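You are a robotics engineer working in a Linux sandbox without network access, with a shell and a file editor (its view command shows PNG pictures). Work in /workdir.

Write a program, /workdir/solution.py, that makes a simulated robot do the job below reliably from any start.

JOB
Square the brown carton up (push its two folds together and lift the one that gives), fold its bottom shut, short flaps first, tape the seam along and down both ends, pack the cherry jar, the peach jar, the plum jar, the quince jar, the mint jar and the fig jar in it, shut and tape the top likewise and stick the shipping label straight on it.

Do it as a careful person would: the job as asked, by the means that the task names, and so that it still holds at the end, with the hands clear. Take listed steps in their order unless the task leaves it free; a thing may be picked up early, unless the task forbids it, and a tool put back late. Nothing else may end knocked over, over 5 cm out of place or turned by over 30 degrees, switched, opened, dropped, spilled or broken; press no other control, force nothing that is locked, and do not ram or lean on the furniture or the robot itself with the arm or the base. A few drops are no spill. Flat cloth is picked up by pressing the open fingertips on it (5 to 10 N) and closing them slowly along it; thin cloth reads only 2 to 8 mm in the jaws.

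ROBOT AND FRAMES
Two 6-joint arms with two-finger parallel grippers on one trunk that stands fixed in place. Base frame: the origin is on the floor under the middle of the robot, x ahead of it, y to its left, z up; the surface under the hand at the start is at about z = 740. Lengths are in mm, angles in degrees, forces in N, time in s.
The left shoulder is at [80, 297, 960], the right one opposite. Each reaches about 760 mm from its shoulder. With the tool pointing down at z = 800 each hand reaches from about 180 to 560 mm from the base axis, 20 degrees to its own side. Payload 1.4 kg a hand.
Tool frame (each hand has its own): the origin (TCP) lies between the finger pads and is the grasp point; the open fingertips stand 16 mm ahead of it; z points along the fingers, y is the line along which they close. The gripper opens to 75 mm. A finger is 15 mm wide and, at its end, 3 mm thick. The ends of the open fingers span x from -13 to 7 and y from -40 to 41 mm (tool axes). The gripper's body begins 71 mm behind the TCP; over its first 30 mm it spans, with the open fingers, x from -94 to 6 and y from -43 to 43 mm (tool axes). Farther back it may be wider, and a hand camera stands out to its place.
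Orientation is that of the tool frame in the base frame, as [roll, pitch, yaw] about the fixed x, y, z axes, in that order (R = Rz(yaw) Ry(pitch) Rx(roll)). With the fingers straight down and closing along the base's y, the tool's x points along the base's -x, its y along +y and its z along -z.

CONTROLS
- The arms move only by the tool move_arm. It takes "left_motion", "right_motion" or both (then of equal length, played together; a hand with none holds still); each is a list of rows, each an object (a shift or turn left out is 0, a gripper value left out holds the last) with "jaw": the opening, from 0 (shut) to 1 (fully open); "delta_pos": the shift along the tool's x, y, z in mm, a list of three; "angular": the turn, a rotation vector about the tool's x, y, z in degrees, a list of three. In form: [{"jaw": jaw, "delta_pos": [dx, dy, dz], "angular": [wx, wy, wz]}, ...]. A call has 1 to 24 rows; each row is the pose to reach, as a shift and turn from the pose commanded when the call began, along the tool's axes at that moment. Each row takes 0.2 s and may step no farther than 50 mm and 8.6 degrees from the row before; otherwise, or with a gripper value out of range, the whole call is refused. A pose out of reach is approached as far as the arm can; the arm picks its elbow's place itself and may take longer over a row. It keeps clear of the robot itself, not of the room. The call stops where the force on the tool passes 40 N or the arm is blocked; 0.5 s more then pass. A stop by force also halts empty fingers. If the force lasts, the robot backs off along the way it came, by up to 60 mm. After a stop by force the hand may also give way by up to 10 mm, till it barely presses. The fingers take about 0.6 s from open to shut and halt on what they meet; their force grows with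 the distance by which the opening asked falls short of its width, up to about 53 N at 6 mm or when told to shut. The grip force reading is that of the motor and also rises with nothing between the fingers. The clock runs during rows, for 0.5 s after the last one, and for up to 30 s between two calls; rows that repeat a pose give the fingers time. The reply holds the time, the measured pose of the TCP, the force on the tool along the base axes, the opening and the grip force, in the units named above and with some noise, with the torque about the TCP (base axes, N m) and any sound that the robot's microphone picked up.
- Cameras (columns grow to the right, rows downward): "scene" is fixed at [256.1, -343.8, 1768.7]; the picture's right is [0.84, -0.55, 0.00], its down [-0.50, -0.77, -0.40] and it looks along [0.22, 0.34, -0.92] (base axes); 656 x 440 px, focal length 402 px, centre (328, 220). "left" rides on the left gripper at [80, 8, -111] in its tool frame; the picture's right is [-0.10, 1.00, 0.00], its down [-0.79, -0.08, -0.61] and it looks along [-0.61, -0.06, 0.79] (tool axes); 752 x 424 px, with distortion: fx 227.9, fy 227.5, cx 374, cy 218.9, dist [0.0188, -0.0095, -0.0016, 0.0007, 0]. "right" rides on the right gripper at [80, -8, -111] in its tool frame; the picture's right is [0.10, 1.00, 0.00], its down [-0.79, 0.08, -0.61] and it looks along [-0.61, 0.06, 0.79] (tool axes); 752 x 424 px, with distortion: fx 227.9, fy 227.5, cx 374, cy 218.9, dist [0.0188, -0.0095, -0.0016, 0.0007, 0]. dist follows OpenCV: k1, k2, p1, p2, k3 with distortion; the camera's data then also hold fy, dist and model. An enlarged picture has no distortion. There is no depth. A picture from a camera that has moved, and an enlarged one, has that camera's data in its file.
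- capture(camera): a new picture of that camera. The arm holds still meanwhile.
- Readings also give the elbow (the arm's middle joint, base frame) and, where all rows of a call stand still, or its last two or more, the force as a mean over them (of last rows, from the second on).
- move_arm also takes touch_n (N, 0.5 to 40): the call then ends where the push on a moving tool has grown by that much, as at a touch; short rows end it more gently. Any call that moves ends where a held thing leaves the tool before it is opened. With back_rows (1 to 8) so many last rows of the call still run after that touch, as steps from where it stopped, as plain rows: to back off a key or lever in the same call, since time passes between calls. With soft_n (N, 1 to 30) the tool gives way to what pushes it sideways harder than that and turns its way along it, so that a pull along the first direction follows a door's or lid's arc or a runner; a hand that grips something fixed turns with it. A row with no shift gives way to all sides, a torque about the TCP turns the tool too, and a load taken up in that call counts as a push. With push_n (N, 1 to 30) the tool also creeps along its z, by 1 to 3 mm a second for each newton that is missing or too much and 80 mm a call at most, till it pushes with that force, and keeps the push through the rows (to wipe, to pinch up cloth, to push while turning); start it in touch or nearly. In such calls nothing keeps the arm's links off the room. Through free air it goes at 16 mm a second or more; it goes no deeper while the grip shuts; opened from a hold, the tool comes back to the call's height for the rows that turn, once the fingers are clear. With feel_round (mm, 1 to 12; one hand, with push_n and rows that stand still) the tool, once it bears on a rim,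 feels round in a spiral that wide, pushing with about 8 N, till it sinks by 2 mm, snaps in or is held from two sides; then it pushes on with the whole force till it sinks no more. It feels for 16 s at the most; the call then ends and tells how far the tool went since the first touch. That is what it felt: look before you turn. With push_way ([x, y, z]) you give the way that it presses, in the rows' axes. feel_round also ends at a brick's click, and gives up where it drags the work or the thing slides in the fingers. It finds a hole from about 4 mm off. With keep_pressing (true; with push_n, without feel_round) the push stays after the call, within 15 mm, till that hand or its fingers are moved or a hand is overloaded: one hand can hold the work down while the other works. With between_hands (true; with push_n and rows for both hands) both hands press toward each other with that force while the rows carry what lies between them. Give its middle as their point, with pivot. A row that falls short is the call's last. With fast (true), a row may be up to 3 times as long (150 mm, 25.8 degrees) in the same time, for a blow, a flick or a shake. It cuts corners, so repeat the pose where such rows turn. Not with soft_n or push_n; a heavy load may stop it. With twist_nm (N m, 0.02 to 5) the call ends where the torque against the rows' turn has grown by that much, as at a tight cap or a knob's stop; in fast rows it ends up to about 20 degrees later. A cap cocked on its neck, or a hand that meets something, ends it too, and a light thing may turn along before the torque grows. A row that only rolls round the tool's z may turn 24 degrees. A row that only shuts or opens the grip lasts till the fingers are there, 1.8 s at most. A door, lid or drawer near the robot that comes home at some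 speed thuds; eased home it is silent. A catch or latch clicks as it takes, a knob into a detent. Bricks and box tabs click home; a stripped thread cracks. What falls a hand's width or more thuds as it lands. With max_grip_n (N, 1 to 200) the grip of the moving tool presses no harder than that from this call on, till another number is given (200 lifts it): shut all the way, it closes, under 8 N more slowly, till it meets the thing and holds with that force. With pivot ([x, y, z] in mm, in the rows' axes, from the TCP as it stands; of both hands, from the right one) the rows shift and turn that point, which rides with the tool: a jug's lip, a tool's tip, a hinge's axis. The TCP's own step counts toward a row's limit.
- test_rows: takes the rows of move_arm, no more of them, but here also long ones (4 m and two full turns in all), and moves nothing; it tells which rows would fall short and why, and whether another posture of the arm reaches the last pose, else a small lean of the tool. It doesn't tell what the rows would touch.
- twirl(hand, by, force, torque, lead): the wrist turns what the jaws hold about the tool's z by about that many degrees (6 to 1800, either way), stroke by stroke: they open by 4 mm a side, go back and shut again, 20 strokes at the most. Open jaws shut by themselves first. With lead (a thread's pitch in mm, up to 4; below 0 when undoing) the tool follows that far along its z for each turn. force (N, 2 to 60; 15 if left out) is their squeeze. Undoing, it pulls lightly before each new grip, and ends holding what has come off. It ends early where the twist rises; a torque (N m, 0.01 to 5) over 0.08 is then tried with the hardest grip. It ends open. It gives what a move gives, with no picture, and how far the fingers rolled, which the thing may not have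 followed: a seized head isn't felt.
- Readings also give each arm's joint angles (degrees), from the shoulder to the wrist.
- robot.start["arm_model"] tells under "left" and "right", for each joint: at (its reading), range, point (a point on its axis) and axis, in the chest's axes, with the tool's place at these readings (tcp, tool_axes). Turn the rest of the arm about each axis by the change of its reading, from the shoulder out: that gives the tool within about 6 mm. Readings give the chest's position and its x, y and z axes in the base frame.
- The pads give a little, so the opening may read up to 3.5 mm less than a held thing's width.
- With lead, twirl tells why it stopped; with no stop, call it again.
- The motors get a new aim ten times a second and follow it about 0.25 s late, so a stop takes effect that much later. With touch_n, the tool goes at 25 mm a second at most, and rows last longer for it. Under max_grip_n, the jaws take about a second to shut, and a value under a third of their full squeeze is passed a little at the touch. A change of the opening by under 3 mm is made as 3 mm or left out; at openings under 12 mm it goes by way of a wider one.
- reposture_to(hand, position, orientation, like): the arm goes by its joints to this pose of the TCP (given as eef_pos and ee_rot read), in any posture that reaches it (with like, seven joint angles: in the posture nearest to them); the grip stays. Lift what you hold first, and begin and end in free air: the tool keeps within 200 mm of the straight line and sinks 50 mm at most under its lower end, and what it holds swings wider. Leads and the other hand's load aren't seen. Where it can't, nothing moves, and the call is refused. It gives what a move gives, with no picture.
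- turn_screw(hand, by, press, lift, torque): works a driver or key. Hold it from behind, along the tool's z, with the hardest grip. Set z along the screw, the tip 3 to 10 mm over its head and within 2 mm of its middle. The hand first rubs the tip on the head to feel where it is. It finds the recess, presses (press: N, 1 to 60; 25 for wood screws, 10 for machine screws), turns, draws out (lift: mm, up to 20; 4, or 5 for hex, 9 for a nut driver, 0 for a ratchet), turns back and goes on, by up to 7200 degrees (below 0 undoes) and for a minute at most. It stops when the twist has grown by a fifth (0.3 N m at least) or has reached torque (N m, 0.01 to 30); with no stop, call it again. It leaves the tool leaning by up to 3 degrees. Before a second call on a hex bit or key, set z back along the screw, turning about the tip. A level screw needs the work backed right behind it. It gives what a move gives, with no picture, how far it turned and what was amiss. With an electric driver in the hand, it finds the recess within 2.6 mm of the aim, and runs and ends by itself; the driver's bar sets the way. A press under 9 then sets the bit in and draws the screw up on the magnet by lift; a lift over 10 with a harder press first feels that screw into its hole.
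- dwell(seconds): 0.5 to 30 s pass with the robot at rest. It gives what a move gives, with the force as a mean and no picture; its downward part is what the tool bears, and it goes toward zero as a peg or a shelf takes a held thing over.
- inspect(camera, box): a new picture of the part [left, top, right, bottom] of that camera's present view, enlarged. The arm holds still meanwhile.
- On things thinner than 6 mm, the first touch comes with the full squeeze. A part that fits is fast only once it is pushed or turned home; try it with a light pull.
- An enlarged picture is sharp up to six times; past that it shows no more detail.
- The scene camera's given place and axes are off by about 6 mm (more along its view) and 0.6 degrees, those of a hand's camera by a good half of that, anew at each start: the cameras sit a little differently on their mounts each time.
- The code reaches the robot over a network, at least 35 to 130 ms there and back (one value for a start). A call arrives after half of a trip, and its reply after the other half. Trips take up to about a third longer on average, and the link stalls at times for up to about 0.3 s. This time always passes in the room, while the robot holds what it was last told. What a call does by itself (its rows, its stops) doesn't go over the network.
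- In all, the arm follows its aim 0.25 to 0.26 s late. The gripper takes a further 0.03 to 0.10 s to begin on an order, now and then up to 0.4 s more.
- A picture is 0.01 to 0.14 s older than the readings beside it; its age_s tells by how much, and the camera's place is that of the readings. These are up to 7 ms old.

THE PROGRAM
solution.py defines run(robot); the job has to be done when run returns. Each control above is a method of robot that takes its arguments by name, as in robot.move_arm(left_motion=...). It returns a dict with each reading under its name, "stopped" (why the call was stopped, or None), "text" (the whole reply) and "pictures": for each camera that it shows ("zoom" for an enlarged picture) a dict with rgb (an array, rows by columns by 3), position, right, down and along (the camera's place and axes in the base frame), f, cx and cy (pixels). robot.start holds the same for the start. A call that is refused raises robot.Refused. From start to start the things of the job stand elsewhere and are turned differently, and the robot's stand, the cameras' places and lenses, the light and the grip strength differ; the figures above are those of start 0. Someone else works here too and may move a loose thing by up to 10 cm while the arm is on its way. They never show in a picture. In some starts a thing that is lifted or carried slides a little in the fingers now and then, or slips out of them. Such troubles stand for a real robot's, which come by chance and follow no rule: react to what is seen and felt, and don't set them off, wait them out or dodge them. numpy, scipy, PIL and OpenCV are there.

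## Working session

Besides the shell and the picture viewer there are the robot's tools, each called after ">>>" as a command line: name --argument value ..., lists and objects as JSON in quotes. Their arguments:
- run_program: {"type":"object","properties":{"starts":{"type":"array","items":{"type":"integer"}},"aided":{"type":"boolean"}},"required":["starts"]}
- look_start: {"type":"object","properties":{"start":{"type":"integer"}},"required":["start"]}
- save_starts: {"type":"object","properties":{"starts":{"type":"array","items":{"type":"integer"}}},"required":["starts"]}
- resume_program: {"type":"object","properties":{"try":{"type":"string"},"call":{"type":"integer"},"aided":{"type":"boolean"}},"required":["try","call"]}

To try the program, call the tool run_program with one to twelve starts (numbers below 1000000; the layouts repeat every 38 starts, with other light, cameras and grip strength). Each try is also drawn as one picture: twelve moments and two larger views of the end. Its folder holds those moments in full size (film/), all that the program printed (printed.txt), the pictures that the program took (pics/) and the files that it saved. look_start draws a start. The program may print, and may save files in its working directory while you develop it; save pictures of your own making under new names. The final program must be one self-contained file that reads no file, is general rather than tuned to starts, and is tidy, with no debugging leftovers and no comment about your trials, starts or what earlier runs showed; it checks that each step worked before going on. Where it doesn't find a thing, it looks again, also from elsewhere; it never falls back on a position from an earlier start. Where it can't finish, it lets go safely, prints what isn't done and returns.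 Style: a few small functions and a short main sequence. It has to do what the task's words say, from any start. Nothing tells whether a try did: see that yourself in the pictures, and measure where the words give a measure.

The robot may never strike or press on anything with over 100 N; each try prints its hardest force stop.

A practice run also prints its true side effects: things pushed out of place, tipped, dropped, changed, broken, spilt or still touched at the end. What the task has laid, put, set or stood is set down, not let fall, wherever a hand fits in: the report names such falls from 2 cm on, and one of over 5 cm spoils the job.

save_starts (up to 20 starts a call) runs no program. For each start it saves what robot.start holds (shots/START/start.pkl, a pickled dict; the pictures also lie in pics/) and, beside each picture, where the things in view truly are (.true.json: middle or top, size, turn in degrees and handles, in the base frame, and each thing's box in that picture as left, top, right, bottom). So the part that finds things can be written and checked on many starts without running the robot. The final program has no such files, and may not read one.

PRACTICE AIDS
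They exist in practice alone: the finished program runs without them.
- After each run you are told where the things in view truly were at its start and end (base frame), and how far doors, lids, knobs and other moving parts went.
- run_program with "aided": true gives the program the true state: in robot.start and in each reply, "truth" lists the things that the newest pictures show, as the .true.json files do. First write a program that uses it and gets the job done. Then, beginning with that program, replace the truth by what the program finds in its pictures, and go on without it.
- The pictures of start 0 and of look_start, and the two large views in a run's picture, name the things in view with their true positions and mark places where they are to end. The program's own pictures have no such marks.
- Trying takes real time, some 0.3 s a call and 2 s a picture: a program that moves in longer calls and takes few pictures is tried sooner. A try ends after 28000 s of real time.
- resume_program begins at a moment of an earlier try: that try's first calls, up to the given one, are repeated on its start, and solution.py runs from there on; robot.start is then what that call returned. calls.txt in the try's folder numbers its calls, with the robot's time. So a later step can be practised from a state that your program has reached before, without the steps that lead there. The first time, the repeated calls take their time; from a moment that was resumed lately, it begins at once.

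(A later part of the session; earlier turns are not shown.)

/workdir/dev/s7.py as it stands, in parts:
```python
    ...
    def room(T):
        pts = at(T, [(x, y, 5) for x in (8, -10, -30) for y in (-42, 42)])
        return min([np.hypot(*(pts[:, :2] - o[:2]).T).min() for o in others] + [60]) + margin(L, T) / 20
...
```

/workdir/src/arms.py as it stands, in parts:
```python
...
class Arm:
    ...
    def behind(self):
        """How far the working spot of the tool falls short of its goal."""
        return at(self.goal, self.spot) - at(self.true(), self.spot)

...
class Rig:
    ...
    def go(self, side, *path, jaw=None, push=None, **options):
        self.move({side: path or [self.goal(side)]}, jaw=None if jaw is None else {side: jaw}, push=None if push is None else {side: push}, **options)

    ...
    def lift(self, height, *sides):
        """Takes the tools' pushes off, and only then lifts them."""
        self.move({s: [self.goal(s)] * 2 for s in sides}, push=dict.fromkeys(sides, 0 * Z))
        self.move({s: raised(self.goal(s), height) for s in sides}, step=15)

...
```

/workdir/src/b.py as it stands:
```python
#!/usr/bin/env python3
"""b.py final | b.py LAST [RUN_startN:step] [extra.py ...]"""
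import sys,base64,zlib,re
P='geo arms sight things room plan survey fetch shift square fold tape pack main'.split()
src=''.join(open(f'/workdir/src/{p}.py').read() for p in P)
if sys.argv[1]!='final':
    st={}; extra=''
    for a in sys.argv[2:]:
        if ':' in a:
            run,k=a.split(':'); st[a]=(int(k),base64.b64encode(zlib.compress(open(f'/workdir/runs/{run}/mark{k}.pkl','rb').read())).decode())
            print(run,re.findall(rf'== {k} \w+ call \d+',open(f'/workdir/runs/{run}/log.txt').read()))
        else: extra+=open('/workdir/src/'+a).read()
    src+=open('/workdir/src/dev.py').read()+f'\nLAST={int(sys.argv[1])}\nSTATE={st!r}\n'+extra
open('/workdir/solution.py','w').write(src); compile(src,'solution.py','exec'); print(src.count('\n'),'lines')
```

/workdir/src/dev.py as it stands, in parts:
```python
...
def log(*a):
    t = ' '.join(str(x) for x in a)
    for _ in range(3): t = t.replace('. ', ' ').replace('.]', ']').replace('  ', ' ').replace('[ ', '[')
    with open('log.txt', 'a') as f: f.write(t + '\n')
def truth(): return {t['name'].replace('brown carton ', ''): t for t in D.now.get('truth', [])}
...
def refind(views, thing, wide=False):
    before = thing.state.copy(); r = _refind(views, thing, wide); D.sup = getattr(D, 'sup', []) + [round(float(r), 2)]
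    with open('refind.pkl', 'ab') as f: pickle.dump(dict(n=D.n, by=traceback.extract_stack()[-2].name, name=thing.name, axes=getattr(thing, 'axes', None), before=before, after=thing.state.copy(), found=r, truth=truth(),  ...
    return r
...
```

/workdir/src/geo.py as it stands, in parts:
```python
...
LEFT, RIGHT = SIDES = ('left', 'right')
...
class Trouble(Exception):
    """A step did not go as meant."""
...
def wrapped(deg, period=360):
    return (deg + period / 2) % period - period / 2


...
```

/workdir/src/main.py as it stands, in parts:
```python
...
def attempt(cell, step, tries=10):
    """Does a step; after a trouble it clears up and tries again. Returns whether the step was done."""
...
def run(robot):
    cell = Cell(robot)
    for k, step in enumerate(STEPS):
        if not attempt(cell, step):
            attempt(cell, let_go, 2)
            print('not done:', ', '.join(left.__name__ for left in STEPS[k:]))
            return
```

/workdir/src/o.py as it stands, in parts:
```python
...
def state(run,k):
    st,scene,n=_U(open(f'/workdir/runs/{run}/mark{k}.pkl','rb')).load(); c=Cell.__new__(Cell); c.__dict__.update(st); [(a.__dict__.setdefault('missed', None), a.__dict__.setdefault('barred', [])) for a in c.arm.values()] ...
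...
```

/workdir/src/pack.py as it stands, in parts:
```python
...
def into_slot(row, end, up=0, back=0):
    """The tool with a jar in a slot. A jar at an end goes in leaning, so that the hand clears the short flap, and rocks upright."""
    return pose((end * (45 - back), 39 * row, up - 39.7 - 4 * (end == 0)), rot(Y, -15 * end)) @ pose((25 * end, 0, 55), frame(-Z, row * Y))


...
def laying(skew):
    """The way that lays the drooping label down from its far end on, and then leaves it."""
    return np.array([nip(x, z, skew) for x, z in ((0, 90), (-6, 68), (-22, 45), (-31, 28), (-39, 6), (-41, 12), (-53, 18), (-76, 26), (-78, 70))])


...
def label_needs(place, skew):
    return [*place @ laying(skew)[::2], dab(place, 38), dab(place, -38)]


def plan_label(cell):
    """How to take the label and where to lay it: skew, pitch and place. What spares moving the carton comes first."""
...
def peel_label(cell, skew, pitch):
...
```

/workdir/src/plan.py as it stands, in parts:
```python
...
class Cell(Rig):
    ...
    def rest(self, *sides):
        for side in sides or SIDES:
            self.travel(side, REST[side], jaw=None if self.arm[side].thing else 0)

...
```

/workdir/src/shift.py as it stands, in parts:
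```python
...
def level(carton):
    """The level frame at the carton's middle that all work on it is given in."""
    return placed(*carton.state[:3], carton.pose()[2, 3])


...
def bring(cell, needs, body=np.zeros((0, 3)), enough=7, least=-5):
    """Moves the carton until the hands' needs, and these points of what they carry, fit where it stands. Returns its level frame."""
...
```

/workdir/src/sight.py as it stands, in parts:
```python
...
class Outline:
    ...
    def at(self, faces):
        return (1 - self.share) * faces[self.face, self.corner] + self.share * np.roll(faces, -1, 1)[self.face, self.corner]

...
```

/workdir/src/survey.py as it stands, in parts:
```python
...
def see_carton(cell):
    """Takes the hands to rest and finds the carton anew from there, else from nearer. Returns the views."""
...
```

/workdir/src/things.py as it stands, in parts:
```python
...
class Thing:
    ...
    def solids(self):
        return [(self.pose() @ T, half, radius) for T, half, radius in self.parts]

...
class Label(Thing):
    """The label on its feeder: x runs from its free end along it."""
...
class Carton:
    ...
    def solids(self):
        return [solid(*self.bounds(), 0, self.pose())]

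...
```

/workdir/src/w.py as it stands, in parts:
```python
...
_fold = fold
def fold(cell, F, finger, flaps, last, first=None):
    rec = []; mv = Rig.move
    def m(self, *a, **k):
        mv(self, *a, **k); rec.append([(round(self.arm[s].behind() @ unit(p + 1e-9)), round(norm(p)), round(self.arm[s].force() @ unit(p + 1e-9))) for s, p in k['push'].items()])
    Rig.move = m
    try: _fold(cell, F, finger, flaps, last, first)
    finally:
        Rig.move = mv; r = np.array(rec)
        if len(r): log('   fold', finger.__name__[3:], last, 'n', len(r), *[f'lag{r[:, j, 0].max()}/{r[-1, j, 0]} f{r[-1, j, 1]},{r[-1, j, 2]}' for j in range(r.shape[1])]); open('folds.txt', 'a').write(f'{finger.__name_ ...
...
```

```bash
cd /workdir/src; sed -i 's/first=None/first=-90/' w.py; cat fetch.py tape.py pack.py
```

```text
# ---------------------------------------------------------------- picking up and putting down

def locate(cell, side, thing):
    """Finds a thing anew from where the hand is, else from elsewhere."""
    for distance in (None, 330, 420):
        view = cell.look(side, vec(*thing.state[:2], TABLE + 40), distance) if distance else cell.view(side)
        if cell.room.renew([view], thing):
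            return
    raise Trouble(f'the {thing.name} was not found')


def seek_jar(cell, side, jar):
    """Finds a jar that may have been moved or knocked over."""
    views = cell.look_round(side, jar.state, 290)
    spot, score = cell.room.likeliest_lid(views, jar.state[:2] + spread((200, 200), (3, 3)), [jar])
    if score > 0.45:
        jar.state, jar.lying = vec(*spot, 0), False
    elif cell.room.find_fallen(views, jar, 200, 90):
        jar.state, jar.moves = max(jar.state, jar.state + 180 * Z, key=lambda state: lid_end(views, state)), 0
    else:
        raise Trouble('a jar was not found')


def take(cell, side, thing, choose):
    """Picks a thing up with the grip that choose gives for its present place. Returns the tool's pose in the thing's frame."""
    arm = cell.arm[side]
    arm.missed = thing
    for _ in range(4):
        T = choose()
        cell.travel(side, raised(T, 70), jaw=thing.opening)
        grip = inv(thing.pose()) @ T
        locate(cell, side, thing)
        if norm(gap(cell.goal(side), raised(thing.pose() @ grip, 70))[:3]) < 12:
            T = thing.pose() @ grip
            cell.go(side, raised(T, 40), T, step=14, hold=1)
            grip = grip @ nudged(np.eye(4), gap(np.eye(4), inv(T) @ arm.true()) * (1, 0, 1, 0, 1, 0))
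            if abs(cell.grip(side, 0) - thing.width) > 6:
                raise Trouble(f'the {thing.name} is not in the fingers')
            cell.load(side, thing, grip)
            arm.missed = None
            cell.go(side, raised(T, 12), step=8)
            return grip
    raise Trouble(f'the {thing.name} does not keep still')


def check_gun(cell):
    """Finds out how the gun has shifted in the fingers. Returns whether it could be seen."""
    arm, view = cell.arm[RIGHT], cell.view(RIGHT)
    gun, states = HeldGun(arm.true(), arm.grip), spread((20, 0, 0, 36), (2, 1, 1, 2))
    borne, shown = contrast([view], gun, np.array([gun.pose(state) for state in states]) @ inv(gun.pose()), (2, 4))
    gun.state = states[(borne / (shown + 20)).argmax()]
    change, _, support = refine(view, gun, np.diag(np.r_[5, 3, 2, 6, np.zeros(48)] ** 2), reaches=(14, 10, 6, 4, 3, 2, 2))
    cell.fit = gun.state + change[:4], support
    if support > 0.4:
        cell.room.lifted.remove(arm.thing)
        cell.load(RIGHT, arm.thing, inv(gun.pose(gun.state + change[:4])) @ gun.tool)
    return support > 0.4


def put(cell, side, place):
    """Sets what the hand holds down at this x, y and yaw."""
    arm = cell.arm[side]
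    cell.travel(side, raised(arm.thing.pose(place) @ arm.grip, 70))
    if arm.thing is cell.room.gun and arm.grip[0, 0] > 0:
        check_gun(cell)
    T = arm.thing.pose(place) @ arm.grip
    if isinstance(arm.thing, Jar) and cell.touch_down(side, T, (62, 56, 50)) > 56:
        cell.room.kept.append(solid((0, 0, 0), (0, 0, LID), 0, placed(*place)))
        raise Trouble('something stands where the jar is to go')
    cell.go(side, raised(T, 12), step=10)
    cell.go(side, raised(T, -1), step=5, hold=1)
    cell.release(side, place, arm.thing.opening)
    cell.go(side, raised(T, 70), step=18)


def follow_jars(cell, side):
    """Looks whether the jars on the table are still where they are thought to be."""
    jars = [jar for jar in cell.room.jars if jar not in cell.room.lifted]
    if jars:
        views = cell.look_round(side, np.mean([jar.state for jar in jars], 0), 380)
        for jar in jars:
            cell.room.renew(views, jar, True)


def jar_grips(side, spot, leans):
    azimuth = bearing(spot[:2] - SHOULDER[side][:2])
    ways = [(lean, yaw) for lean in leans for yaw in (range(-105, 106, 15) if lean <= 0 else (-25, 0, 25))]
    return [pose((*spot[:2], TABLE + 55 - abs(lean) / 8), rot(Z, azimuth + yaw) @ rot(Y, -lean) @ DOWN) for lean, yaw in ways], np.array(ways)


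# Grips across a lying jar; with the first three it can be stood up.
ACROSS = np.array([pose((-3, 0, 44), rot(Z, 180 * (lean < 0)) @ rot(Y, -lean) @ DOWN) for lean in (55, -45, 45, 90, -90, 70, -70, 110, -110, 130, -130)])


def jar_grip(cell, side, jar, leans=(0, 15, 30, 40, 50, 57, 64, -15, -30)):
    """The best grip on a jar, upright if that can be, and its ease."""
    grips, ways = jar_grips(side, jar.state, leans)
    grips, costs = (jar.pose() @ ACROSS, 6 * (np.arange(len(ACROSS)) > 2)) if jar.lying else (grips, np.abs(ways) @ (0.1, 0.01))
    best, ease = cell.easiest(side, [[T, raised(T, 70)] for T in grips], [jar], 68, costs, 9)
    return grips[best], ease


def astray(spots, spare=0):
    """How far jars at these spots are from the store left of the work, where the left hand can take them from above."""
    reach = norm(spots[..., :2] - SHOULDER[LEFT][:2], axis=-1)
    return np.maximum(315 + 2 * spare - spots[..., 1], 0) / 3 + np.maximum(reach + spare - 445, 0)


def store_jar(cell, side):
    """Stands the jar in this hand in the store, or as far toward it as the hand can. One that this grip cannot stand up is laid where the next grip can."""
    jar, grip = cell.arm[side].thing, cell.arm[side].grip
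    jar.lying &= grip[2, 2] > -0.48
    L = inv(placed(0, 0, 0)) @ jar.pose((0, 0, 0))
    needs = [(side, raised(L @ T, h)) for T in [grip] + [ACROSS[int(grip[1, 1] < 0)]] * int(jar.lying) for h in (0, 70)]
    spots = grid(np.arange(240, 640, 15), np.arange(-100, 600 if side == LEFT else 140, 15), range(-90, 91, 15))
    spots[:, 2] -= bearing(grip[:3, 1]) - 90
    spots[:, 2] += bearing((spots - SHOULDER[side]).T)
    costs = astray(spots, 15) / 8 - np.minimum(spots[:, 1], 540) / 150 - spots[:, 0] / 300
    place, ease = cell.best_place(spots, TABLE, needs, at(L, np.vstack([disc(0, 0, 30, 27), np.outer((5, 30, 56), Z)])), [jar], disc(0, 0, 0, 25), costs, 68, 9)
    put(cell, side, place if ease > 2 or margin(side, jar.pose() @ grip) < 0 else jar.state)
    jar.moves += 1


def move_jar(cell, jars):
    """Stores the handiest of these jars."""
    eases = {(side, jar): min(jar_grip(cell, side, jar)[1], 7) - 5 * (side == RIGHT) - 3 * jar.moves + astray(jar.state) / 500 for side in SIDES for jar in jars}
    side, jar = max(eases, key=eases.get)
    cell.rest(OTHER[side])
    take(cell, side, jar, lambda: jar_grip(cell, side, jar)[0])
    store_jar(cell, side)


def clear_jars(cell):
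    """Stores the jars that lie, stand in the way of the work or stand too far off to be packed."""
    while strays := [jar for jar in cell.room.jars if jar.moves < 3 and (jar.lying or astray(jar.state) > 0 or jar_grip(cell, LEFT, jar, (0,))[1] < 1)]:
        move_jar(cell, strays)


# The gun is moved with the hand's camera toward its butt, but can only be worked with the camera toward its roller.
CARRY_GRIPS = [pose((-120 + 0.9 * lean, -27, 23), rot(Y, -lean) @ DOWN) for lean in (30, 20, 10, 0)]
WORK_GRIP = pose((-75.5, -27, 25), rot(Y, -21) @ DOWN @ rot(Z, 180))


def gun_grip(cell, grips, *places):
    """The one of these grips that best suits where the gun lies and these other places, and its ease."""
    options = [[raised(G @ grip, h) for G in (cell.room.gun.pose(), *places) for h in (0, 70)] for grip in grips]
    best, ease = cell.easiest(RIGHT, options, [cell.room.gun], 55, np.arange(len(grips)) / 2, 8)
    return options[best][0], ease


def take_gun(cell, grips, *places):
    return take(cell, RIGHT, cell.room.gun, lambda: gun_grip(cell, grips, *places)[0])


def shove_gun(cell):
    """Pushes the gun off from the robot by its roll."""
    gun = cell.room.gun
    way = [gun.pose() @ held((x, 4, z), rot(Z, 90) @ DOWN) for x, z in ((-68, 90), (-68, 25), (-5, 25), (-25, 25), (-25, 90))]
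    cell.travel(RIGHT, way[0], jaw=0)
    cell.go(RIGHT, *way[1:], step=10)
    gun.state[:2] = at(gun.pose(), 45 * X)[:2]
    locate(cell, RIGHT, gun)


def gun_park(cell, grips):
    """A place for the gun off to the right that suits these grips and the working grip."""
    gun, spots = cell.room.gun, grid(np.arange(200, 620, 15), np.arange(-660, -150, 15), range(-180, 180, 10))
    costs = np.maximum(at(frames(spots), gun.outline())[..., 1].max(1) + 400, 0) / 15
    needs = [(RIGHT, raised(grip, h)) for grip in grips + [WORK_GRIP] for h in (0, 70)]
    return cell.best_place(spots, TABLE, needs, gun.outline(), [gun], disc(0, 0, 0, 60), costs, 55, 12)[0]


def park_gun(cell):
    """Lays the gun out of the way, turned so that it can be taken for work."""
    if margin(RIGHT, cell.room.gun.pose() @ CARRY_GRIPS[-1]) < 0 and cell.room.gun.state[0] < 420:
        shove_gun(cell)
    grip = take_gun(cell, CARRY_GRIPS)
    cell.room.gun_park = gun_park(cell, [grip])
    put(cell, RIGHT, cell.room.gun_park)
    cell.rest(RIGHT)


def return_gun(cell):
    """Lays the gun back where it was, or as near there as the hand gets."""
    places = cell.room.gun_home.state + np.outer((0, 12, 24, 32), X)
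    place = places[np.minimum(margin(RIGHT, frames(places) @ np.array(CARRY_GRIPS)[:, None]).max(0), 2).argmax()]
    take_gun(cell, CARRY_GRIPS, placed(*place))
    put(cell, RIGHT, place)
    cell.rest()


# ---------------------------------------------------------------- taping

ROLLER, TOP = vec(104.5, -60, 29), 47.7


def gun_at(x, z, slope, y=0):
    """The gun upright over the seam, with its roller's middle here and its handle rising by slope toward the robot."""
    s, c = sincos(slope)
    return held((x, y, z), frame(-Y, vec(c, 0, -s)), ROLLER)


def astride(bend):
    """The open fingers on both long flaps at this bend: pose and opening."""
    point = flap_point(2, bend, 0, 53)
    return held((-47, 0, point[2]), rot(Y, -28) @ DOWN, (0, 0, 16)), 2 * point[1]


BESIDE_SEAM = touching((-80, 62, TOP), rot(X, -30) @ rot(Y, -25) @ DOWN @ rot(Z, 10))
TAPE_WAY = [gun_at(*stop) for stop in ((148, 90, 85), (145, -10, 85), (127, 72, 83), (-105, 63, 75), (-113, 63, 55), (-128, 63, 48),
                                       (-136, 30, 44), (-128.5, -10, 44), (-145, 35, 58))]
TAPE_NEEDS = [(RIGHT, G @ WORK_GRIP) for G in TAPE_WAY] + [(BOTH, (BESIDE_SEAM, G @ WORK_GRIP)) for G in TAPE_WAY[4:6]]
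TAPE_NEEDS += [(LEFT, T) for T in (astride(90)[0], raised(astride(50)[0], 30), BESIDE_SEAM, raised(BESIDE_SEAM, 30))]
TAPE_BODY = np.vstack([at(G, Gun().outline()) for G in TAPE_WAY[:3]])


def press_seam(cell, F):
    first = min(cell.room.carton.state[[4, 6]].min(), 60)
    T, opening = astride(first)
    cell.travel(LEFT, raised(F @ T, 30), jaw=opening)
    confirm(cell)
    for bend in np.linspace(first, 90, 4):
        T, opening = astride(bend)
        cell.go(LEFT, F @ T, jaw=opening, push=-0.5 * max(bend - 45, 0) * Z, step=6)


def roll(cell, F, *stops, push=(0, 0), step=6):
    """Takes the roller through these stops. Returns whether tape was heard to come off the roll."""
    cell.heard = ''
    cell.go(RIGHT, *[F @ gun_at(*stop) @ cell.arm[RIGHT].grip for stop in stops], push=F[:3, :3] @ (push[0], 0, push[1]), step=step)
    return 'rip' in cell.heard


def tape_end(cell, F, x, slope, first, last):
    """Rolls on the end wall at x from one height to another, and again harder if no tape comes."""
    way = -np.sign(x)
    for force in (7, 10):
        roll(cell, F, (x - 10 * way, first, slope))
        roll(cell, F, (x, first, slope), step=4)
        roll(cell, F, *[(x, first, slope)] * 2, push=(force * way, 0))
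        if roll(cell, F, (x, last, slope), push=(force * way, 0)):
            return roll(cell, F, (x, last, slope), (x - 8 * way, last, slope))
        roll(cell, F, (x - 10 * way, last, slope))
    raise Trouble('the tape does not stick to the end')


def draw_tape(cell, F):
    """Rolls up the far end, along the seam and down the near end; the left hand makes way once the roller holds the flaps."""
    roll(cell, F, (148, 90, 85), (145, 0, 85), step=25)
    tape_end(cell, F, 128, 85, -10, 34)
    roll(cell, F, (134, 72, 83), (104, 70, 83), (98, 64, 83))
    roll(cell, F, (96, 63, 83), (96, 62, 83), push=(0, -12))
    cell.lift(25, LEFT)
    cell.go(LEFT, raised(F @ BESIDE_SEAM, 30), jaw=0)
    cell.press({LEFT: F @ BESIDE_SEAM}, {LEFT: -18 * Z})
    if not roll(cell, F, (60, 62, 82), (20, 62, 80), (-20, 62, 78), (-60, 62, 76), (-102, 62, 75), push=(0, -11), step=10):
        raise Trouble('the tape does not stick to the seam')
    roll(cell, F, (-110, 64, 55), (-128, 65, 48), (-138, 50, 44), step=8)
    tape_end(cell, F, -128, 44, 32, -10)
    roll(cell, F, (-145, 35, 58), (-140, 70, 75), (-100, 100, 82), (-40, 130, 82, -50), step=12)
    cell.room.carton.state[4:8] = 90


def tape_seam(cell):
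    if cell.room.carton.state[[4, 6]].min() < 89:
        F = bring(cell, TAPE_NEEDS, TAPE_BODY, 0.5)
        take_gun(cell, [WORK_GRIP])
        cell.travel(RIGHT, F @ gun_at(140, 130, 80, -110) @ cell.arm[RIGHT].grip)
        press_seam(cell, F)
        seen = check_gun(cell)
        planned, spare = [margin(RIGHT, F @ TAPE_WAY @ grip).min() for grip in (WORK_GRIP, cell.arm[RIGHT].grip)]
        if not seen or spare < min(planned - 4, 0):
            raise Trouble('the gun has slipped in the fingers')
        cell.arm[RIGHT].spot = at(inv(cell.arm[RIGHT].grip), ROLLER)
        draw_tape(cell, F)
        cell.lift(40, LEFT)
        cell.rest(LEFT)
        put(cell, RIGHT, cell.room.gun_park)
    check_flaps(cell, (0, 2), 52, 45)


# ---------------------------------------------------------------- packing

SLOTS = [(row, end) for row in (1, -1) for end in (1, -1, 0)]


def into_slot(row, end, up=0, back=0):
    """The tool with a jar in a slot. A jar at an end goes in leaning, so that the hand clears the short flap, and rocks upright."""
    return pose((end * (45 - back), 39 * row, up - 39.7 - 4 * (end == 0)), rot(Y, -15 * end)) @ pose((25 * end, 0, 55), frame(-Z, row * Y))


def way_in(row, end):
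    over = [pose((35 * end, 39 * row, height), rot(Y, -lean) @ frame(-Z, row * Y)) for height, lean in ((192, 14), (115, 4 + 6 * end))]
    return over + [into_slot(row, end, 25, 12), into_slot(row, end, 8)]


PACK_NEEDS = [(LEFT, T) for slot in SLOTS for T in way_in(*slot)]


def pack_jar(cell, row, end):
    """Fills a slot with the handiest jar; if none can be taken from above, one is stood somewhere better instead."""
    F, room = bring(cell, PACK_NEEDS, enough=2 if cell.room.packed else 7), cell.room
    eases = {jar: jar_grip(cell, LEFT, jar, (0,))[1] for jar in room.jars if not jar.lying}
    if max(eases.values(), default=-9) < -3:
        return move_jar(cell, room.jars)
    jar = max(eases, key=lambda jar: min(eases[jar], 9) - jar.state[1] / 200)
    take(cell, LEFT, jar, lambda: jar_grip(cell, LEFT, jar, (0,))[0])
    way = [F @ T for T in way_in(row, end)]
    cell.travel(LEFT, way[0])
    confirm(cell)
    cell.go(LEFT, *way[1:], step=15)
    cell.go(LEFT, F @ into_slot(row, end, -1), step=4)
    cell.release(LEFT, (*at(F, (70 * end, 39 * row, 0))[:2], 0), 73 if end else 57)
    room.jars.remove(jar)
    room.packed.append(jar)
    cell.go(LEFT, F @ into_slot(row, end, 30), step=10)
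    cell.go(LEFT, F @ into_slot(row, end, 45, 15), way[1], way[0])
    see_carton(cell)


def pack_jars(cell):
    while cell.room.jars:
        pack_jar(cell, *SLOTS[len(cell.room.packed)])


# ---------------------------------------------------------------- labelling

SKEWS = (-60, -45, -30, -15, -1, 1, 15, 30, 45)
LABEL_PLACES = [placed(0, y, yaw, TOP) for y in (-38, 38) for yaw in (0, 180)]


def nip(x, z, skew, pitch=30):
    """The fingertips here, to hold the label's end by its faces. They point along x, turned by skew and down by pitch, with their broad backs trailing."""
    return held((x, 0, z), rot(Y, pitch) @ rot(Z, skew) @ frame(X, -np.sign(skew) * Y))


def peeling(skew, pitch):
    """The way under the label's free end, up to where that is pinched, and on till the label is off its feeder."""
    s, c = sincos(pitch)
    stops = (20 * s - 78, 20 * c + 58), (20 * s - 47.5, 20 * c + 56), (-19 - 20.8 * c, 75 + 20.8 * s), (-34, 115), (-32, 155), (-45, 200)
    return np.array([nip(x, z, skew, pitch) for x, z in stops])


def laying(skew):
    """The way that lays the drooping label down from its far end on, and then leaves it."""
    return np.array([nip(x, z, skew) for x, z in ((0, 90), (-6, 68), (-22, 45), (-31, 28), (-39, 6), (-41, 12), (-53, 18), (-76, 26), (-78, 70))])


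def dab(place, x, height=0):
    return touching(place[:3, 3] + (x, 0, height), rot(X, 20) @ rot(Y, -25) @ DOWN)


def label_needs(place, skew):
    return [*place @ laying(skew)[::2], dab(place, 38), dab(place, -38)]


def plan_label(cell):
    """How to take the label and where to lay it: skew, pitch and place. What spares moving the carton comes first."""
    label, carton, plans = cell.room.label, cell.room.carton, []
    for skew in SKEWS:
        steep, taking = cell.easiest(RIGHT, [label.pose() @ peeling(skew, pitch) for pitch in (30, 45)], [label], 40, vec(0, 2), 8)
        k, giving = cell.easiest(RIGHT, level(carton) @ np.array([label_needs(place, skew) for place in LABEL_PLACES]), [carton], 0, np.arange(4) / 2, 8)
        plans.append((merit(min(taking, max(giving, giving / 50 - 3)), 8) - steep - abs(abs(skew) - 30) / 30, skew, 30 + 15 * steep, LABEL_PLACES[k]))
    return max(plans, key=lambda plan: plan[0])[1:]


def peel_label(cell, skew, pitch):
    label = cell.room.label
    if not refind([cell.look(RIGHT, at(label.pose(), (0, 0, 75)), 260)], label):
        raise Trouble('the label is not on its feeder')
    way = label.pose() @ peeling(skew, pitch)
    cell.travel(RIGHT, way[0], jaw=40)
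    cell.go(RIGHT, way[1], step=8)
    cell.go(RIGHT, way[2], step=4)
    cell.grip(RIGHT, 0)
    cell.go(RIGHT, way[3], step=5)
    cell.go(RIGHT, *way[4:], step=10)


def stick_label(cell):
    cell.room.kept = cell.room.gun_home.solids()
    skew, pitch, place = plan_label(cell)
    F = bring(cell, [(RIGHT, T) for T in label_needs(place, skew)], enough=2)
    peel_label(cell, skew, pitch)
    way = F @ place @ laying(skew)
    cell.go(RIGHT, *sweep(RIGHT, cell.goal(RIGHT), raised(way[0], 30)), way[0])
    cell.go(RIGHT, *way[1:5], step=4)
    cell.go(RIGHT, way[5], jaw=12, hold=2)
    cell.go(RIGHT, *way[6:8], step=4)
    cell.go(RIGHT, way[8], step=15)
    cell.travel(RIGHT, F @ dab(place, 38, 40), jaw=0)
    for x in (38, 0, -38):
        cell.press({RIGHT: [F @ dab(place, x, 20), F @ dab(place, x)]}, {RIGHT: -10 * Z})
        cell.lift(20, RIGHT)
    cell.rest()
```

```bash
cd /workdir/src; cat survey.py things.py
```

```text
# ---------------------------------------------------------------- looking round

CALIBRATION_GAZES = [((430, 20, 750), *way) for way in ((-50, 45, 90, 380), (-20, 45, -30, 380), (-20, 45, -90, 320), (-70, 75, -110, 320),
                                                        (-90, 40, -30, 320), (-60, 25, -60, 380), (-80, 30, 30, 380))]
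SIDE_GAZES = [((230, 300, 770), -90, 60, 0, 300), ((560, 200, 770), -12, 52, 0, 400), ((520, 420, 770), 12, 52, 0, 400), ((260, 420, 770), 90, 60, 0, 340)]
MORE_GAZES = [((620, 60, 770), -25, 45, 0, 420), ((640, 400, 770), 10, 45, 0, 400), ((400, 540, 770), 45, 52, 0, 380), ((300, 150, 770), -80, 58, 0, 340)]


def calibrate(cell, view, doubt):
    """Learns the arms' faults from a view of the flat carton. Returns the doubt that is left of both."""
    carton, before, unknown = cell.room.carton, cell.room.carton.state, doubt[0, 0] > 900

    def fit(shift, doubt):
        carton.state = before + np.r_[shift, np.zeros(9)]
        x, after, support = refine(view, carton, doubt, aim_error(view, carton), (14, 10, 6, 4, 3, 2, 2))
        return support * (x @ np.linalg.pinv(doubt, 1e-9) @ x < 60), carton.state + x[:12], x[12:], after

    fits = [fit((0, 0, yaw), doubt) for yaw in ((0, 180) if unknown else (0,))]
    if max(entry[0] for entry in fits) < 0.7:
        carton.state = before
        shift = search([view], carton, 130, 45, 10)
        moved = [fit(shift + (0, 0, yaw), doubt + np.diag(np.r_[50, 50, 10, np.zeros(57)] ** 2)) for yaw in ((0, 180) if unknown else (0,))]
        fits += [entry for entry in moved if entry[0] > 0.8]
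    _, carton.state, change, after = max(fits + [(0.75 if unknown else 0.55, before, np.zeros(48), doubt)], key=lambda entry: entry[0])
    for side, part in zip(SIDES, change.reshape(2, 24)):
        cell.arm[side].learn(cell.arm[side].fault + part)
    return after


def tour(cell, side, gazes):
    for way in gazes:
        cell.go(side, *sweep(side, cell.goal(side), mirrored(side, *way)), step=45)
        yield cell.view(side)
    cell.go(side, *sweep(side, cell.goal(side), REST[side]), step=45)


def survey(cell):
    """Calibrates both arms on the flat carton and finds the things."""
    room = cell.room
    cell.move({side: sweep(side, cell.goal(side), REST[side]) for side in SIDES}, jaw=dict.fromkeys(SIDES, 0), step=45)
    views = [cell.view(side) for side in SIDES]
    room.carton = Carton((420, 30, 0, 178, *[0] * 8))
    room.carton.state[:3] += search(views, room.carton, 200, 90, 14)
    doubt = np.diag(np.r_[50, 50, 10, np.zeros(9), FAULT_SPREAD, FAULT_SPREAD] ** 2)
    for view in views:
        doubt = calibrate(cell, view, doubt)
    close = []
    for side in SIDES:
        for k, view in enumerate(tour(cell, side, CALIBRATION_GAZES + SIDE_GAZES)):
            if k < len(CALIBRATION_GAZES):
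                doubt = calibrate(cell, view, doubt)
            (close if k < len(CALIBRATION_GAZES) else views).append(view)
    if doubt[0, 0] > 100:
        raise Trouble('the flat carton was not found')
    room.carton.state[2] = wrapped(room.carton.state[2])
    room.find_table(views + close)
    for more in ([], MORE_GAZES):
        views += [view for side in SIDES if more for view in tour(cell, side, more)]
        room.find_fixtures(views)
        room.find_jars(views + close, 6)
        if room.gun and room.label and len(room.jars) == 6:
            room.gun_home = Gun(room.gun.state)
            return
    raise Trouble('not all things were found')


def likelier(views, carton, flaps, bend):
    """How much better the views bear out the carton with these flaps at this bend than with them as they are thought to be."""
    def score():
        found = [edges(view, Outline(view, carton, carton.state, 7), 2)[:2] for view in views]
        return sum(hits.sum() - 0.62 * seen.sum() for seen, hits in found)

    before, thought = score(), carton.state.copy()
    carton.state[4:8][list(flaps)] = bend
    after, carton.state = score(), thought
    return after - before


def find_form(views, carton, wide):
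    """Finds the carton in the likeliest of the forms that its last handling may have left it in. Returns whether it did."""
    fits = [(0.1, carton.axes, carton.state)]
    for carton.axes, state in [(carton.axes, carton.state), *carton.else_forms]:
        carton.state = state
        fits.append((refind(views, carton, wide), carton.axes, np.r_[carton.state[:4], state[4:]]))
        if fits[-1][0] > 0.85:
            break
    support, carton.axes, carton.state = max(fits, key=lambda fit: fit[0])
    return support > 0.1


def see_carton(cell):
    """Takes the hands to rest and finds the carton anew from there, else from nearer. Returns the views."""
    carton = cell.room.carton
    cell.rest()
    views = [cell.view(side) for side in SIDES]
    for side in (*SIDES, None):
        if find_form(views, carton, side != LEFT):
            carton.else_forms = []
            return views
        if side:
            views.append(cell.look(side, carton.pose()[:3, 3], 400))
            cell.rest(side)
    raise Trouble('the carton was not found')


def confirm(cell):
    """Makes sure, just before the hands close in, that the carton has not been moved."""
    carton, before = cell.room.carton, cell.room.carton.state
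    seen = refind([cell.view(side) for side in SIDES], carton)
    change = carton.state - before
    if seen and (norm(change[:2]) > 12 or abs(change[2]) > 5):
        raise Trouble('the carton was moved')
    carton.state = before


# ---------------------------------------------------------------- the things

CARD, FLAP, LID = 3.5, 75.3, 61.0
BOX_SIDES = np.array([(0, 1, 3, 2), (4, 6, 7, 5), (0, 4, 5, 1), (2, 3, 7, 6), (0, 2, 6, 4), (1, 5, 7, 3)])
UNIT_BOX = grid((0, 1), (0, 1), (0, 1))


def disc(x, y, z, radius, count=12):
    s, c = np.multiply(sincos(np.arange(count) * 360 / count), radius / np.cos(np.pi / count))
    return np.column_stack([x + c, y + s, z + 0 * s])


def corners(low, high):
    return vec(*low) + UNIT_BOX * (vec(*high) - low)


def skin(low, high):
    """Points on the edges of a cuboid."""
    spots = grid(*[np.linspace(0, 1, 5)] * 3)
    return vec(*low) + spots[(spots % 1 == 0).sum(1) > 1] * (vec(*high) - low)


def solid(low, high, radius=0, T=np.eye(4)):
    """A cuboid, or one widened sideways by a radius: its pose, half size and that radius."""
    return T @ pose((vec(*low) + high) / 2), (vec(*high) - low) / 2, radius


def distance(points, T, half, radius):
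    d = np.abs(at(inv(T), points)) - half
    side = norm(np.maximum(d[..., :2], 0), axis=-1) + np.minimum(d[..., :2].max(-1), 0) - radius
    return np.hypot(np.maximum(side, 0), np.maximum(d[..., 2], 0)) + np.minimum(np.maximum(side, d[..., 2]), 0)


class Thing:
    """Something rigid on the table, known by its faces of one colour. Its state is x, y and yaw."""
    name = colour = shape = parts = None
    swing, fewest = 40, 25

    def __init__(self, state=(0, 0, 0)):
        self.state = vec(*state)

    def faces(self, state):
        return at(self.pose(state), np.array([np.pad(face, ((0, len(self.shape[0]) - len(face)), (0, 0)), 'edge') for face in self.shape], float))

    def pose(self, state=None):
        return placed(*self.state if state is None else state)

    def solids(self):
        return [(self.pose() @ T, half, radius) for T, half, radius in self.parts]

    def outline(self):
        """Points on its skin, in its own axes."""
        rings = [at(T, corners(-half, half)[:, None] + disc(0, 0, 0, radius)) for T, half, radius in self.parts]
        return np.unique(np.concatenate(rings).reshape(-1, 3).round(), axis=0)

    def spread(self):
        return vec(7, 7, self.swing / 10)


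class Jar(Thing):
    """A jar. If it has been knocked over, its lid points along its yaw."""
    name, colour, moves, lying = 'jar', 'white', 0, False
    weight, centre, width, opening = 1.5, (0, 0, 30), 49, 68
    shape, parts = [disc(0, 0, LID, 19.7)], [solid((0, 0, 0), (0, 0, LID), 25)]
    FALLEN = pose((-30, 0, 25), rot(Y, 90))

    def pose(self, state=None):
        return super().pose(state) @ (self.FALLEN if self.lying else np.eye(4))


class Hub(Thing):
    colour, swing, shape = 'red', 0, [disc(0, 0, 54, 37.4)]


class Gun(Thing):
    """The tape gun on its side: origin under the hub of the roll, x from the handle toward the roller."""
    name, colour, shape = 'tape gun', 'red', [*Hub.shape, *corners((-188, -37.3, 14.5), (-59.5, -16.7, 43))[BOX_SIDES]]
    weight, centre, width, opening = 4.5, (-2.5, -12, 29), 21.5, 55
    parts = [solid((0, 0, 0), (0, 0, 58), 52), solid((-188, -38, 10), (-50, -16, 43)), solid((40, -75, 0), (120, -20, 56))]


class HeldGun(Gun):
    """The gun in the jaws. Its state is how far it has slid along its own axes, and turned about the jaws."""
    shape, fewest = [disc(0, 0, 54, 38, 36)], 18

    def __init__(self, tool, grip):
        super().__init__((0, 0, 0, 0))
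        self.tool, self.grip = tool, grip

    def pose(self, state=None):
        *slide, pitch = self.state if state is None else state
        return self.tool @ inv(self.grip) @ held(self.grip[:3, 3] + slide, rot(Y, pitch), self.grip[:3, 3])


class Label(Thing):
    """The label on its feeder: x runs from its free end along it."""
    name, colour, shape = 'label', 'white', corners((-57, -38, 74), (57, 38, 75))[BOX_SIDES[5:]]
    parts = [solid((-34, -60, 0), (86, 60, 75)), solid((-57, -38, 70), (-30, 38, 76))]


class Board(Thing):
    """The leaning sheet of instructions behind the work."""
    name, colour, shape = 'instruction sheet', 'white', [np.array([(0, 210, 0), (0, -210, 0), (135, -210, 265), (135, 210, 265)])]
    parts = [solid((0, -210, 0), (120, 210, 297), 0, pose((0, 0, 0), rot(Y, 27)))]


class Carton:
    """The carton. Its own axes: x along the seam, z along the tube. Walls and flaps count -y, +x, +y, -x.

    Its state is x, y, yaw, the walls' corner angle, and how far the four flaps at +z and the four at -z are bent in.
    """
    name, colour, swing, fewest = 'carton', 'card', 40, 40
    LYING = np.column_stack([Y, Z, X])

    def __init__(self, state=(0, 0, 0, 178, *[0] * 8)):
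        self.state, self.axes, self.else_forms = vec(*state), self.LYING, []

    def slabs(self, state):
        """The corners of the twelve panels in the carton's own axes."""
        s, c = sincos(state[3])
        slant, slabs = 75 * vec(c, s, 0), []
        folds = [-110 * X - slant, 110 * X - slant, 110 * X + slant, -110 * X + slant]
        for k, (a, b) in enumerate(zip(folds, folds[1:] + folds[:1])):
            along = unit(b - a)
            hinge, inset, out = (42, 2.8 * along, np.cross(along, Z)) if k % 2 else (46, 2 * along, np.cross(along, Z))
            slabs.append((a - hinge * Z, b - a, 2 * hinge * Z, CARD * out))
            for end, bend, first, last in ((1, state[4 + k], a + inset, b - inset), (-1, state[8 + k], b - inset, a + inset)):
                s, c = sincos(bend)
                thickness = CARD * (c * out + end * s * Z)
                slabs.append((first + end * hinge * Z + (CARD * out - thickness) / 2, last - first, FLAP * (end * c * Z - s * out), thickness))
        slabs = np.array(slabs)
        return slabs[:, :1] + UNIT_BOX @ slabs[:, 1:]

    def pose(self, state=None):
        """Where the carton's own axes lie as it rests on the table."""
        state = self.state if state is None else state
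        return placed(*state[:3], TABLE - (self.slabs(state) @ self.axes[2]).min()) @ pose((0, 0, 0), self.axes)

    def faces(self, state):
        slabs = self.slabs(state)[slice(3, 9) if self.state[3] > 172 else slice(12)]
        return at(self.pose(state), slabs[:, BOX_SIDES].reshape(-1, 4, 3))

    def bounds(self):
        points = self.slabs(self.state).reshape(-1, 3)
        return points.min(0), points.max(0)

    def solids(self):
        return [solid(*self.bounds(), 0, self.pose())]

    def spread(self):
        """How well its state is known before a fit; flaps that it rests on or that lie flat are taken as they are."""
        return vec(6, 6, 3, *[0] * 9) if self.state[3] > 172 else vec(6, 6, 3, 3, *[5] * 4, *[0] * 4)
```

```bash
cd /workdir/src; ./e <<'E'
sub('pack.py','''    cell.go(LEFT, F @ into_slot(row, end, -1), step=4)
''','''    cell.go(LEFT, F @ into_slot(row, end, -1), step=4)
    if abs(cell.arm[LEFT].width - jar.width) > 6 or cell.arm[LEFT].behind()[2] < -18:
        raise Trouble('the jar has not gone down into its slot')
''')
sub('pack.py','''def stick_label(cell):
    cell.room.kept = cell.room.gun_home.solids()
    skew, pitch, place = plan_label(cell)
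    F = bring(cell, [(RIGHT, T) for T in label_needs(place, skew)], enough=2)
    peel_label(cell, skew, pitch)
    way = F @ place @ laying(skew)
''','''def lay_label(cell, F, skew, place):
    way = F @ place @ laying(skew)
''')
sub('pack.py','''        cell.lift(20, RIGHT)
    cell.rest()
''','''        cell.lift(20, RIGHT)


def label_skew(cell, views):
    """By how much the label is askew on the carton's top, or None if the views do not show it there."""
    yaw = cell.room.carton.state[2]
    label = StuckLabel(cell.room.carton.state[:3])
    return abs(wrapped(label.state[2] - yaw, 90)) if refind(views, label) else None


def stick_label(cell):
    cell.room.kept = cell.room.gun_home.solids()
    skew, pitch, place = plan_label(cell)
    F = bring(cell, [(RIGHT, T) for T in label_needs(place, skew)], enough=2)
    peel_label(cell, skew, pitch)
    lay_label(cell, F, skew, place)
    askew = label_skew(cell, see_carton(cell))
    if askew is None or askew > 12:
        raise Trouble('the label does not lie straight on the carton')
''')
sub('things.py','''class Board(Thing):''','''class StuckLabel(Label):
    """The label on the top of the shut carton."""
    shape = Label.shape + 20.5 * Z


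class Board(Thing):''')
sub('main.py','''            attempt(cell, let_go, 2)
''','''            attempt(cell, let_go, 3)
            if cell.room.gun_park is not None:
                attempt(cell, return_gun, 2)
''')
E
cat >> w.py <<'E'
_ls = label_skew
def label_skew(cell, views):
    r = _ls(cell, views); t = truth().get('shipping label'); F = level(cell.room.carton)
    log('   label skew', r and round(r, 1), D.sup[-1], t and (at(inv(F), t['centre']).round(), {k: v for k, v in t.items() if k not in ('centre', 'name', 'box')}), cell.room.carton.state[2].round()); return 0
E
cat sight.py | sed -n '/^def search/,$p' | head -40; ./b.py 13 w.py
```

```text
def search(views, thing, radius, swing, step):
    """The shift (x, y, yaw) within these bounds that lays the thing's rim best on the views."""
    size = np.ptp(thing.faces(thing.state).reshape(-1, 3), axis=0).max()
    steps = vec(step, step, np.degrees(2 * step / size))
    shifts = spread((radius, radius, swing), steps)
    borne, shown = contrast(views, thing, moves_about(vec(*thing.state[:2], 0), shifts * (1, 1, 0), shifts * Z), (step, 2.5 * step))
    return shifts[(borne - 0.15 * shown - 0.05 * norm(shifts / steps, axis=1)).argmax()]


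def aim_error(view, thing):
    """The twist of the hand, about its camera, that lays the thing's rim best on the view."""
    camera = view.camera()
    turns = spread((11, 11, 8), (1.2, 1.2, 2)) @ camera[:3, :3].T
    moves = moves_about(camera[:3, 3], 0, turns)
    borne, shown = contrast([view], thing, moves, (10, 25))
    return gap(view.tool, inv(moves[(borne - 0.15 * shown - 0.1 * norm(turns, axis=1)).argmax()]) @ view.tool)


def edges(view, outline, reach):
    """Finds the picture's edge within reach pixels of each point: which are in view, which were found, where, and their normals."""
    start, depth = view.project(outline.points)
    normal = unit(view.project(outline.points + 0.1 * outline.along)[0] - start + 1e-9) @ [[0, 1], [-1, 0]]
    steps = np.arange(-reach - 3, reach + 3.01, 0.25)
    u, v = np.moveaxis(start[:, None] + steps[:, None] * normal[:, None], -1, 0).astype('f4')
    profile, shade, clear = [cv2.remap(image, u, v, cv2.INTER_LINEAR) for image in (view.rgb, tint(view, outline.thing.colour), view.clear.astype('f4'))]
    if reach > 4:
        slope = -60 * gaussian_filter1d(shade, reach, axis=1, order=1) * reach * outline.rim[:, None]
    else:
        slope = 4 * norm(gaussian_filter1d(profile, 2, axis=1, order=1), axis=2) * (np.roll(shade, 10, 1) > -0.5)
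    peaks = (slope >= np.roll(slope, 1, 1)) & (slope > np.roll(slope, -1, 1)) & (np.abs(steps) <= reach)
    best = (slope * peaks * np.exp(-(steps / reach) ** 2)).argmax(1)
    seen = outline.shown & (depth > 30) & (clear[:, len(steps) // 2] > 0.9)
    return seen, seen & ((slope * peaks * clear)[np.arange(len(best)), best] > 9), start + steps[best, None] * normal, normal


def refine(view, thing, doubt, shake=0, reaches=(6, 4, 3, 2, 2)):
    """Fits the thing's state, and the arms' faults as far as doubt (the covariance of both) allows, to the view's edges.

    Returns the change of state and faults, its covariance, and the share of the rim that lies on an edge.
    """
2287 lines
```

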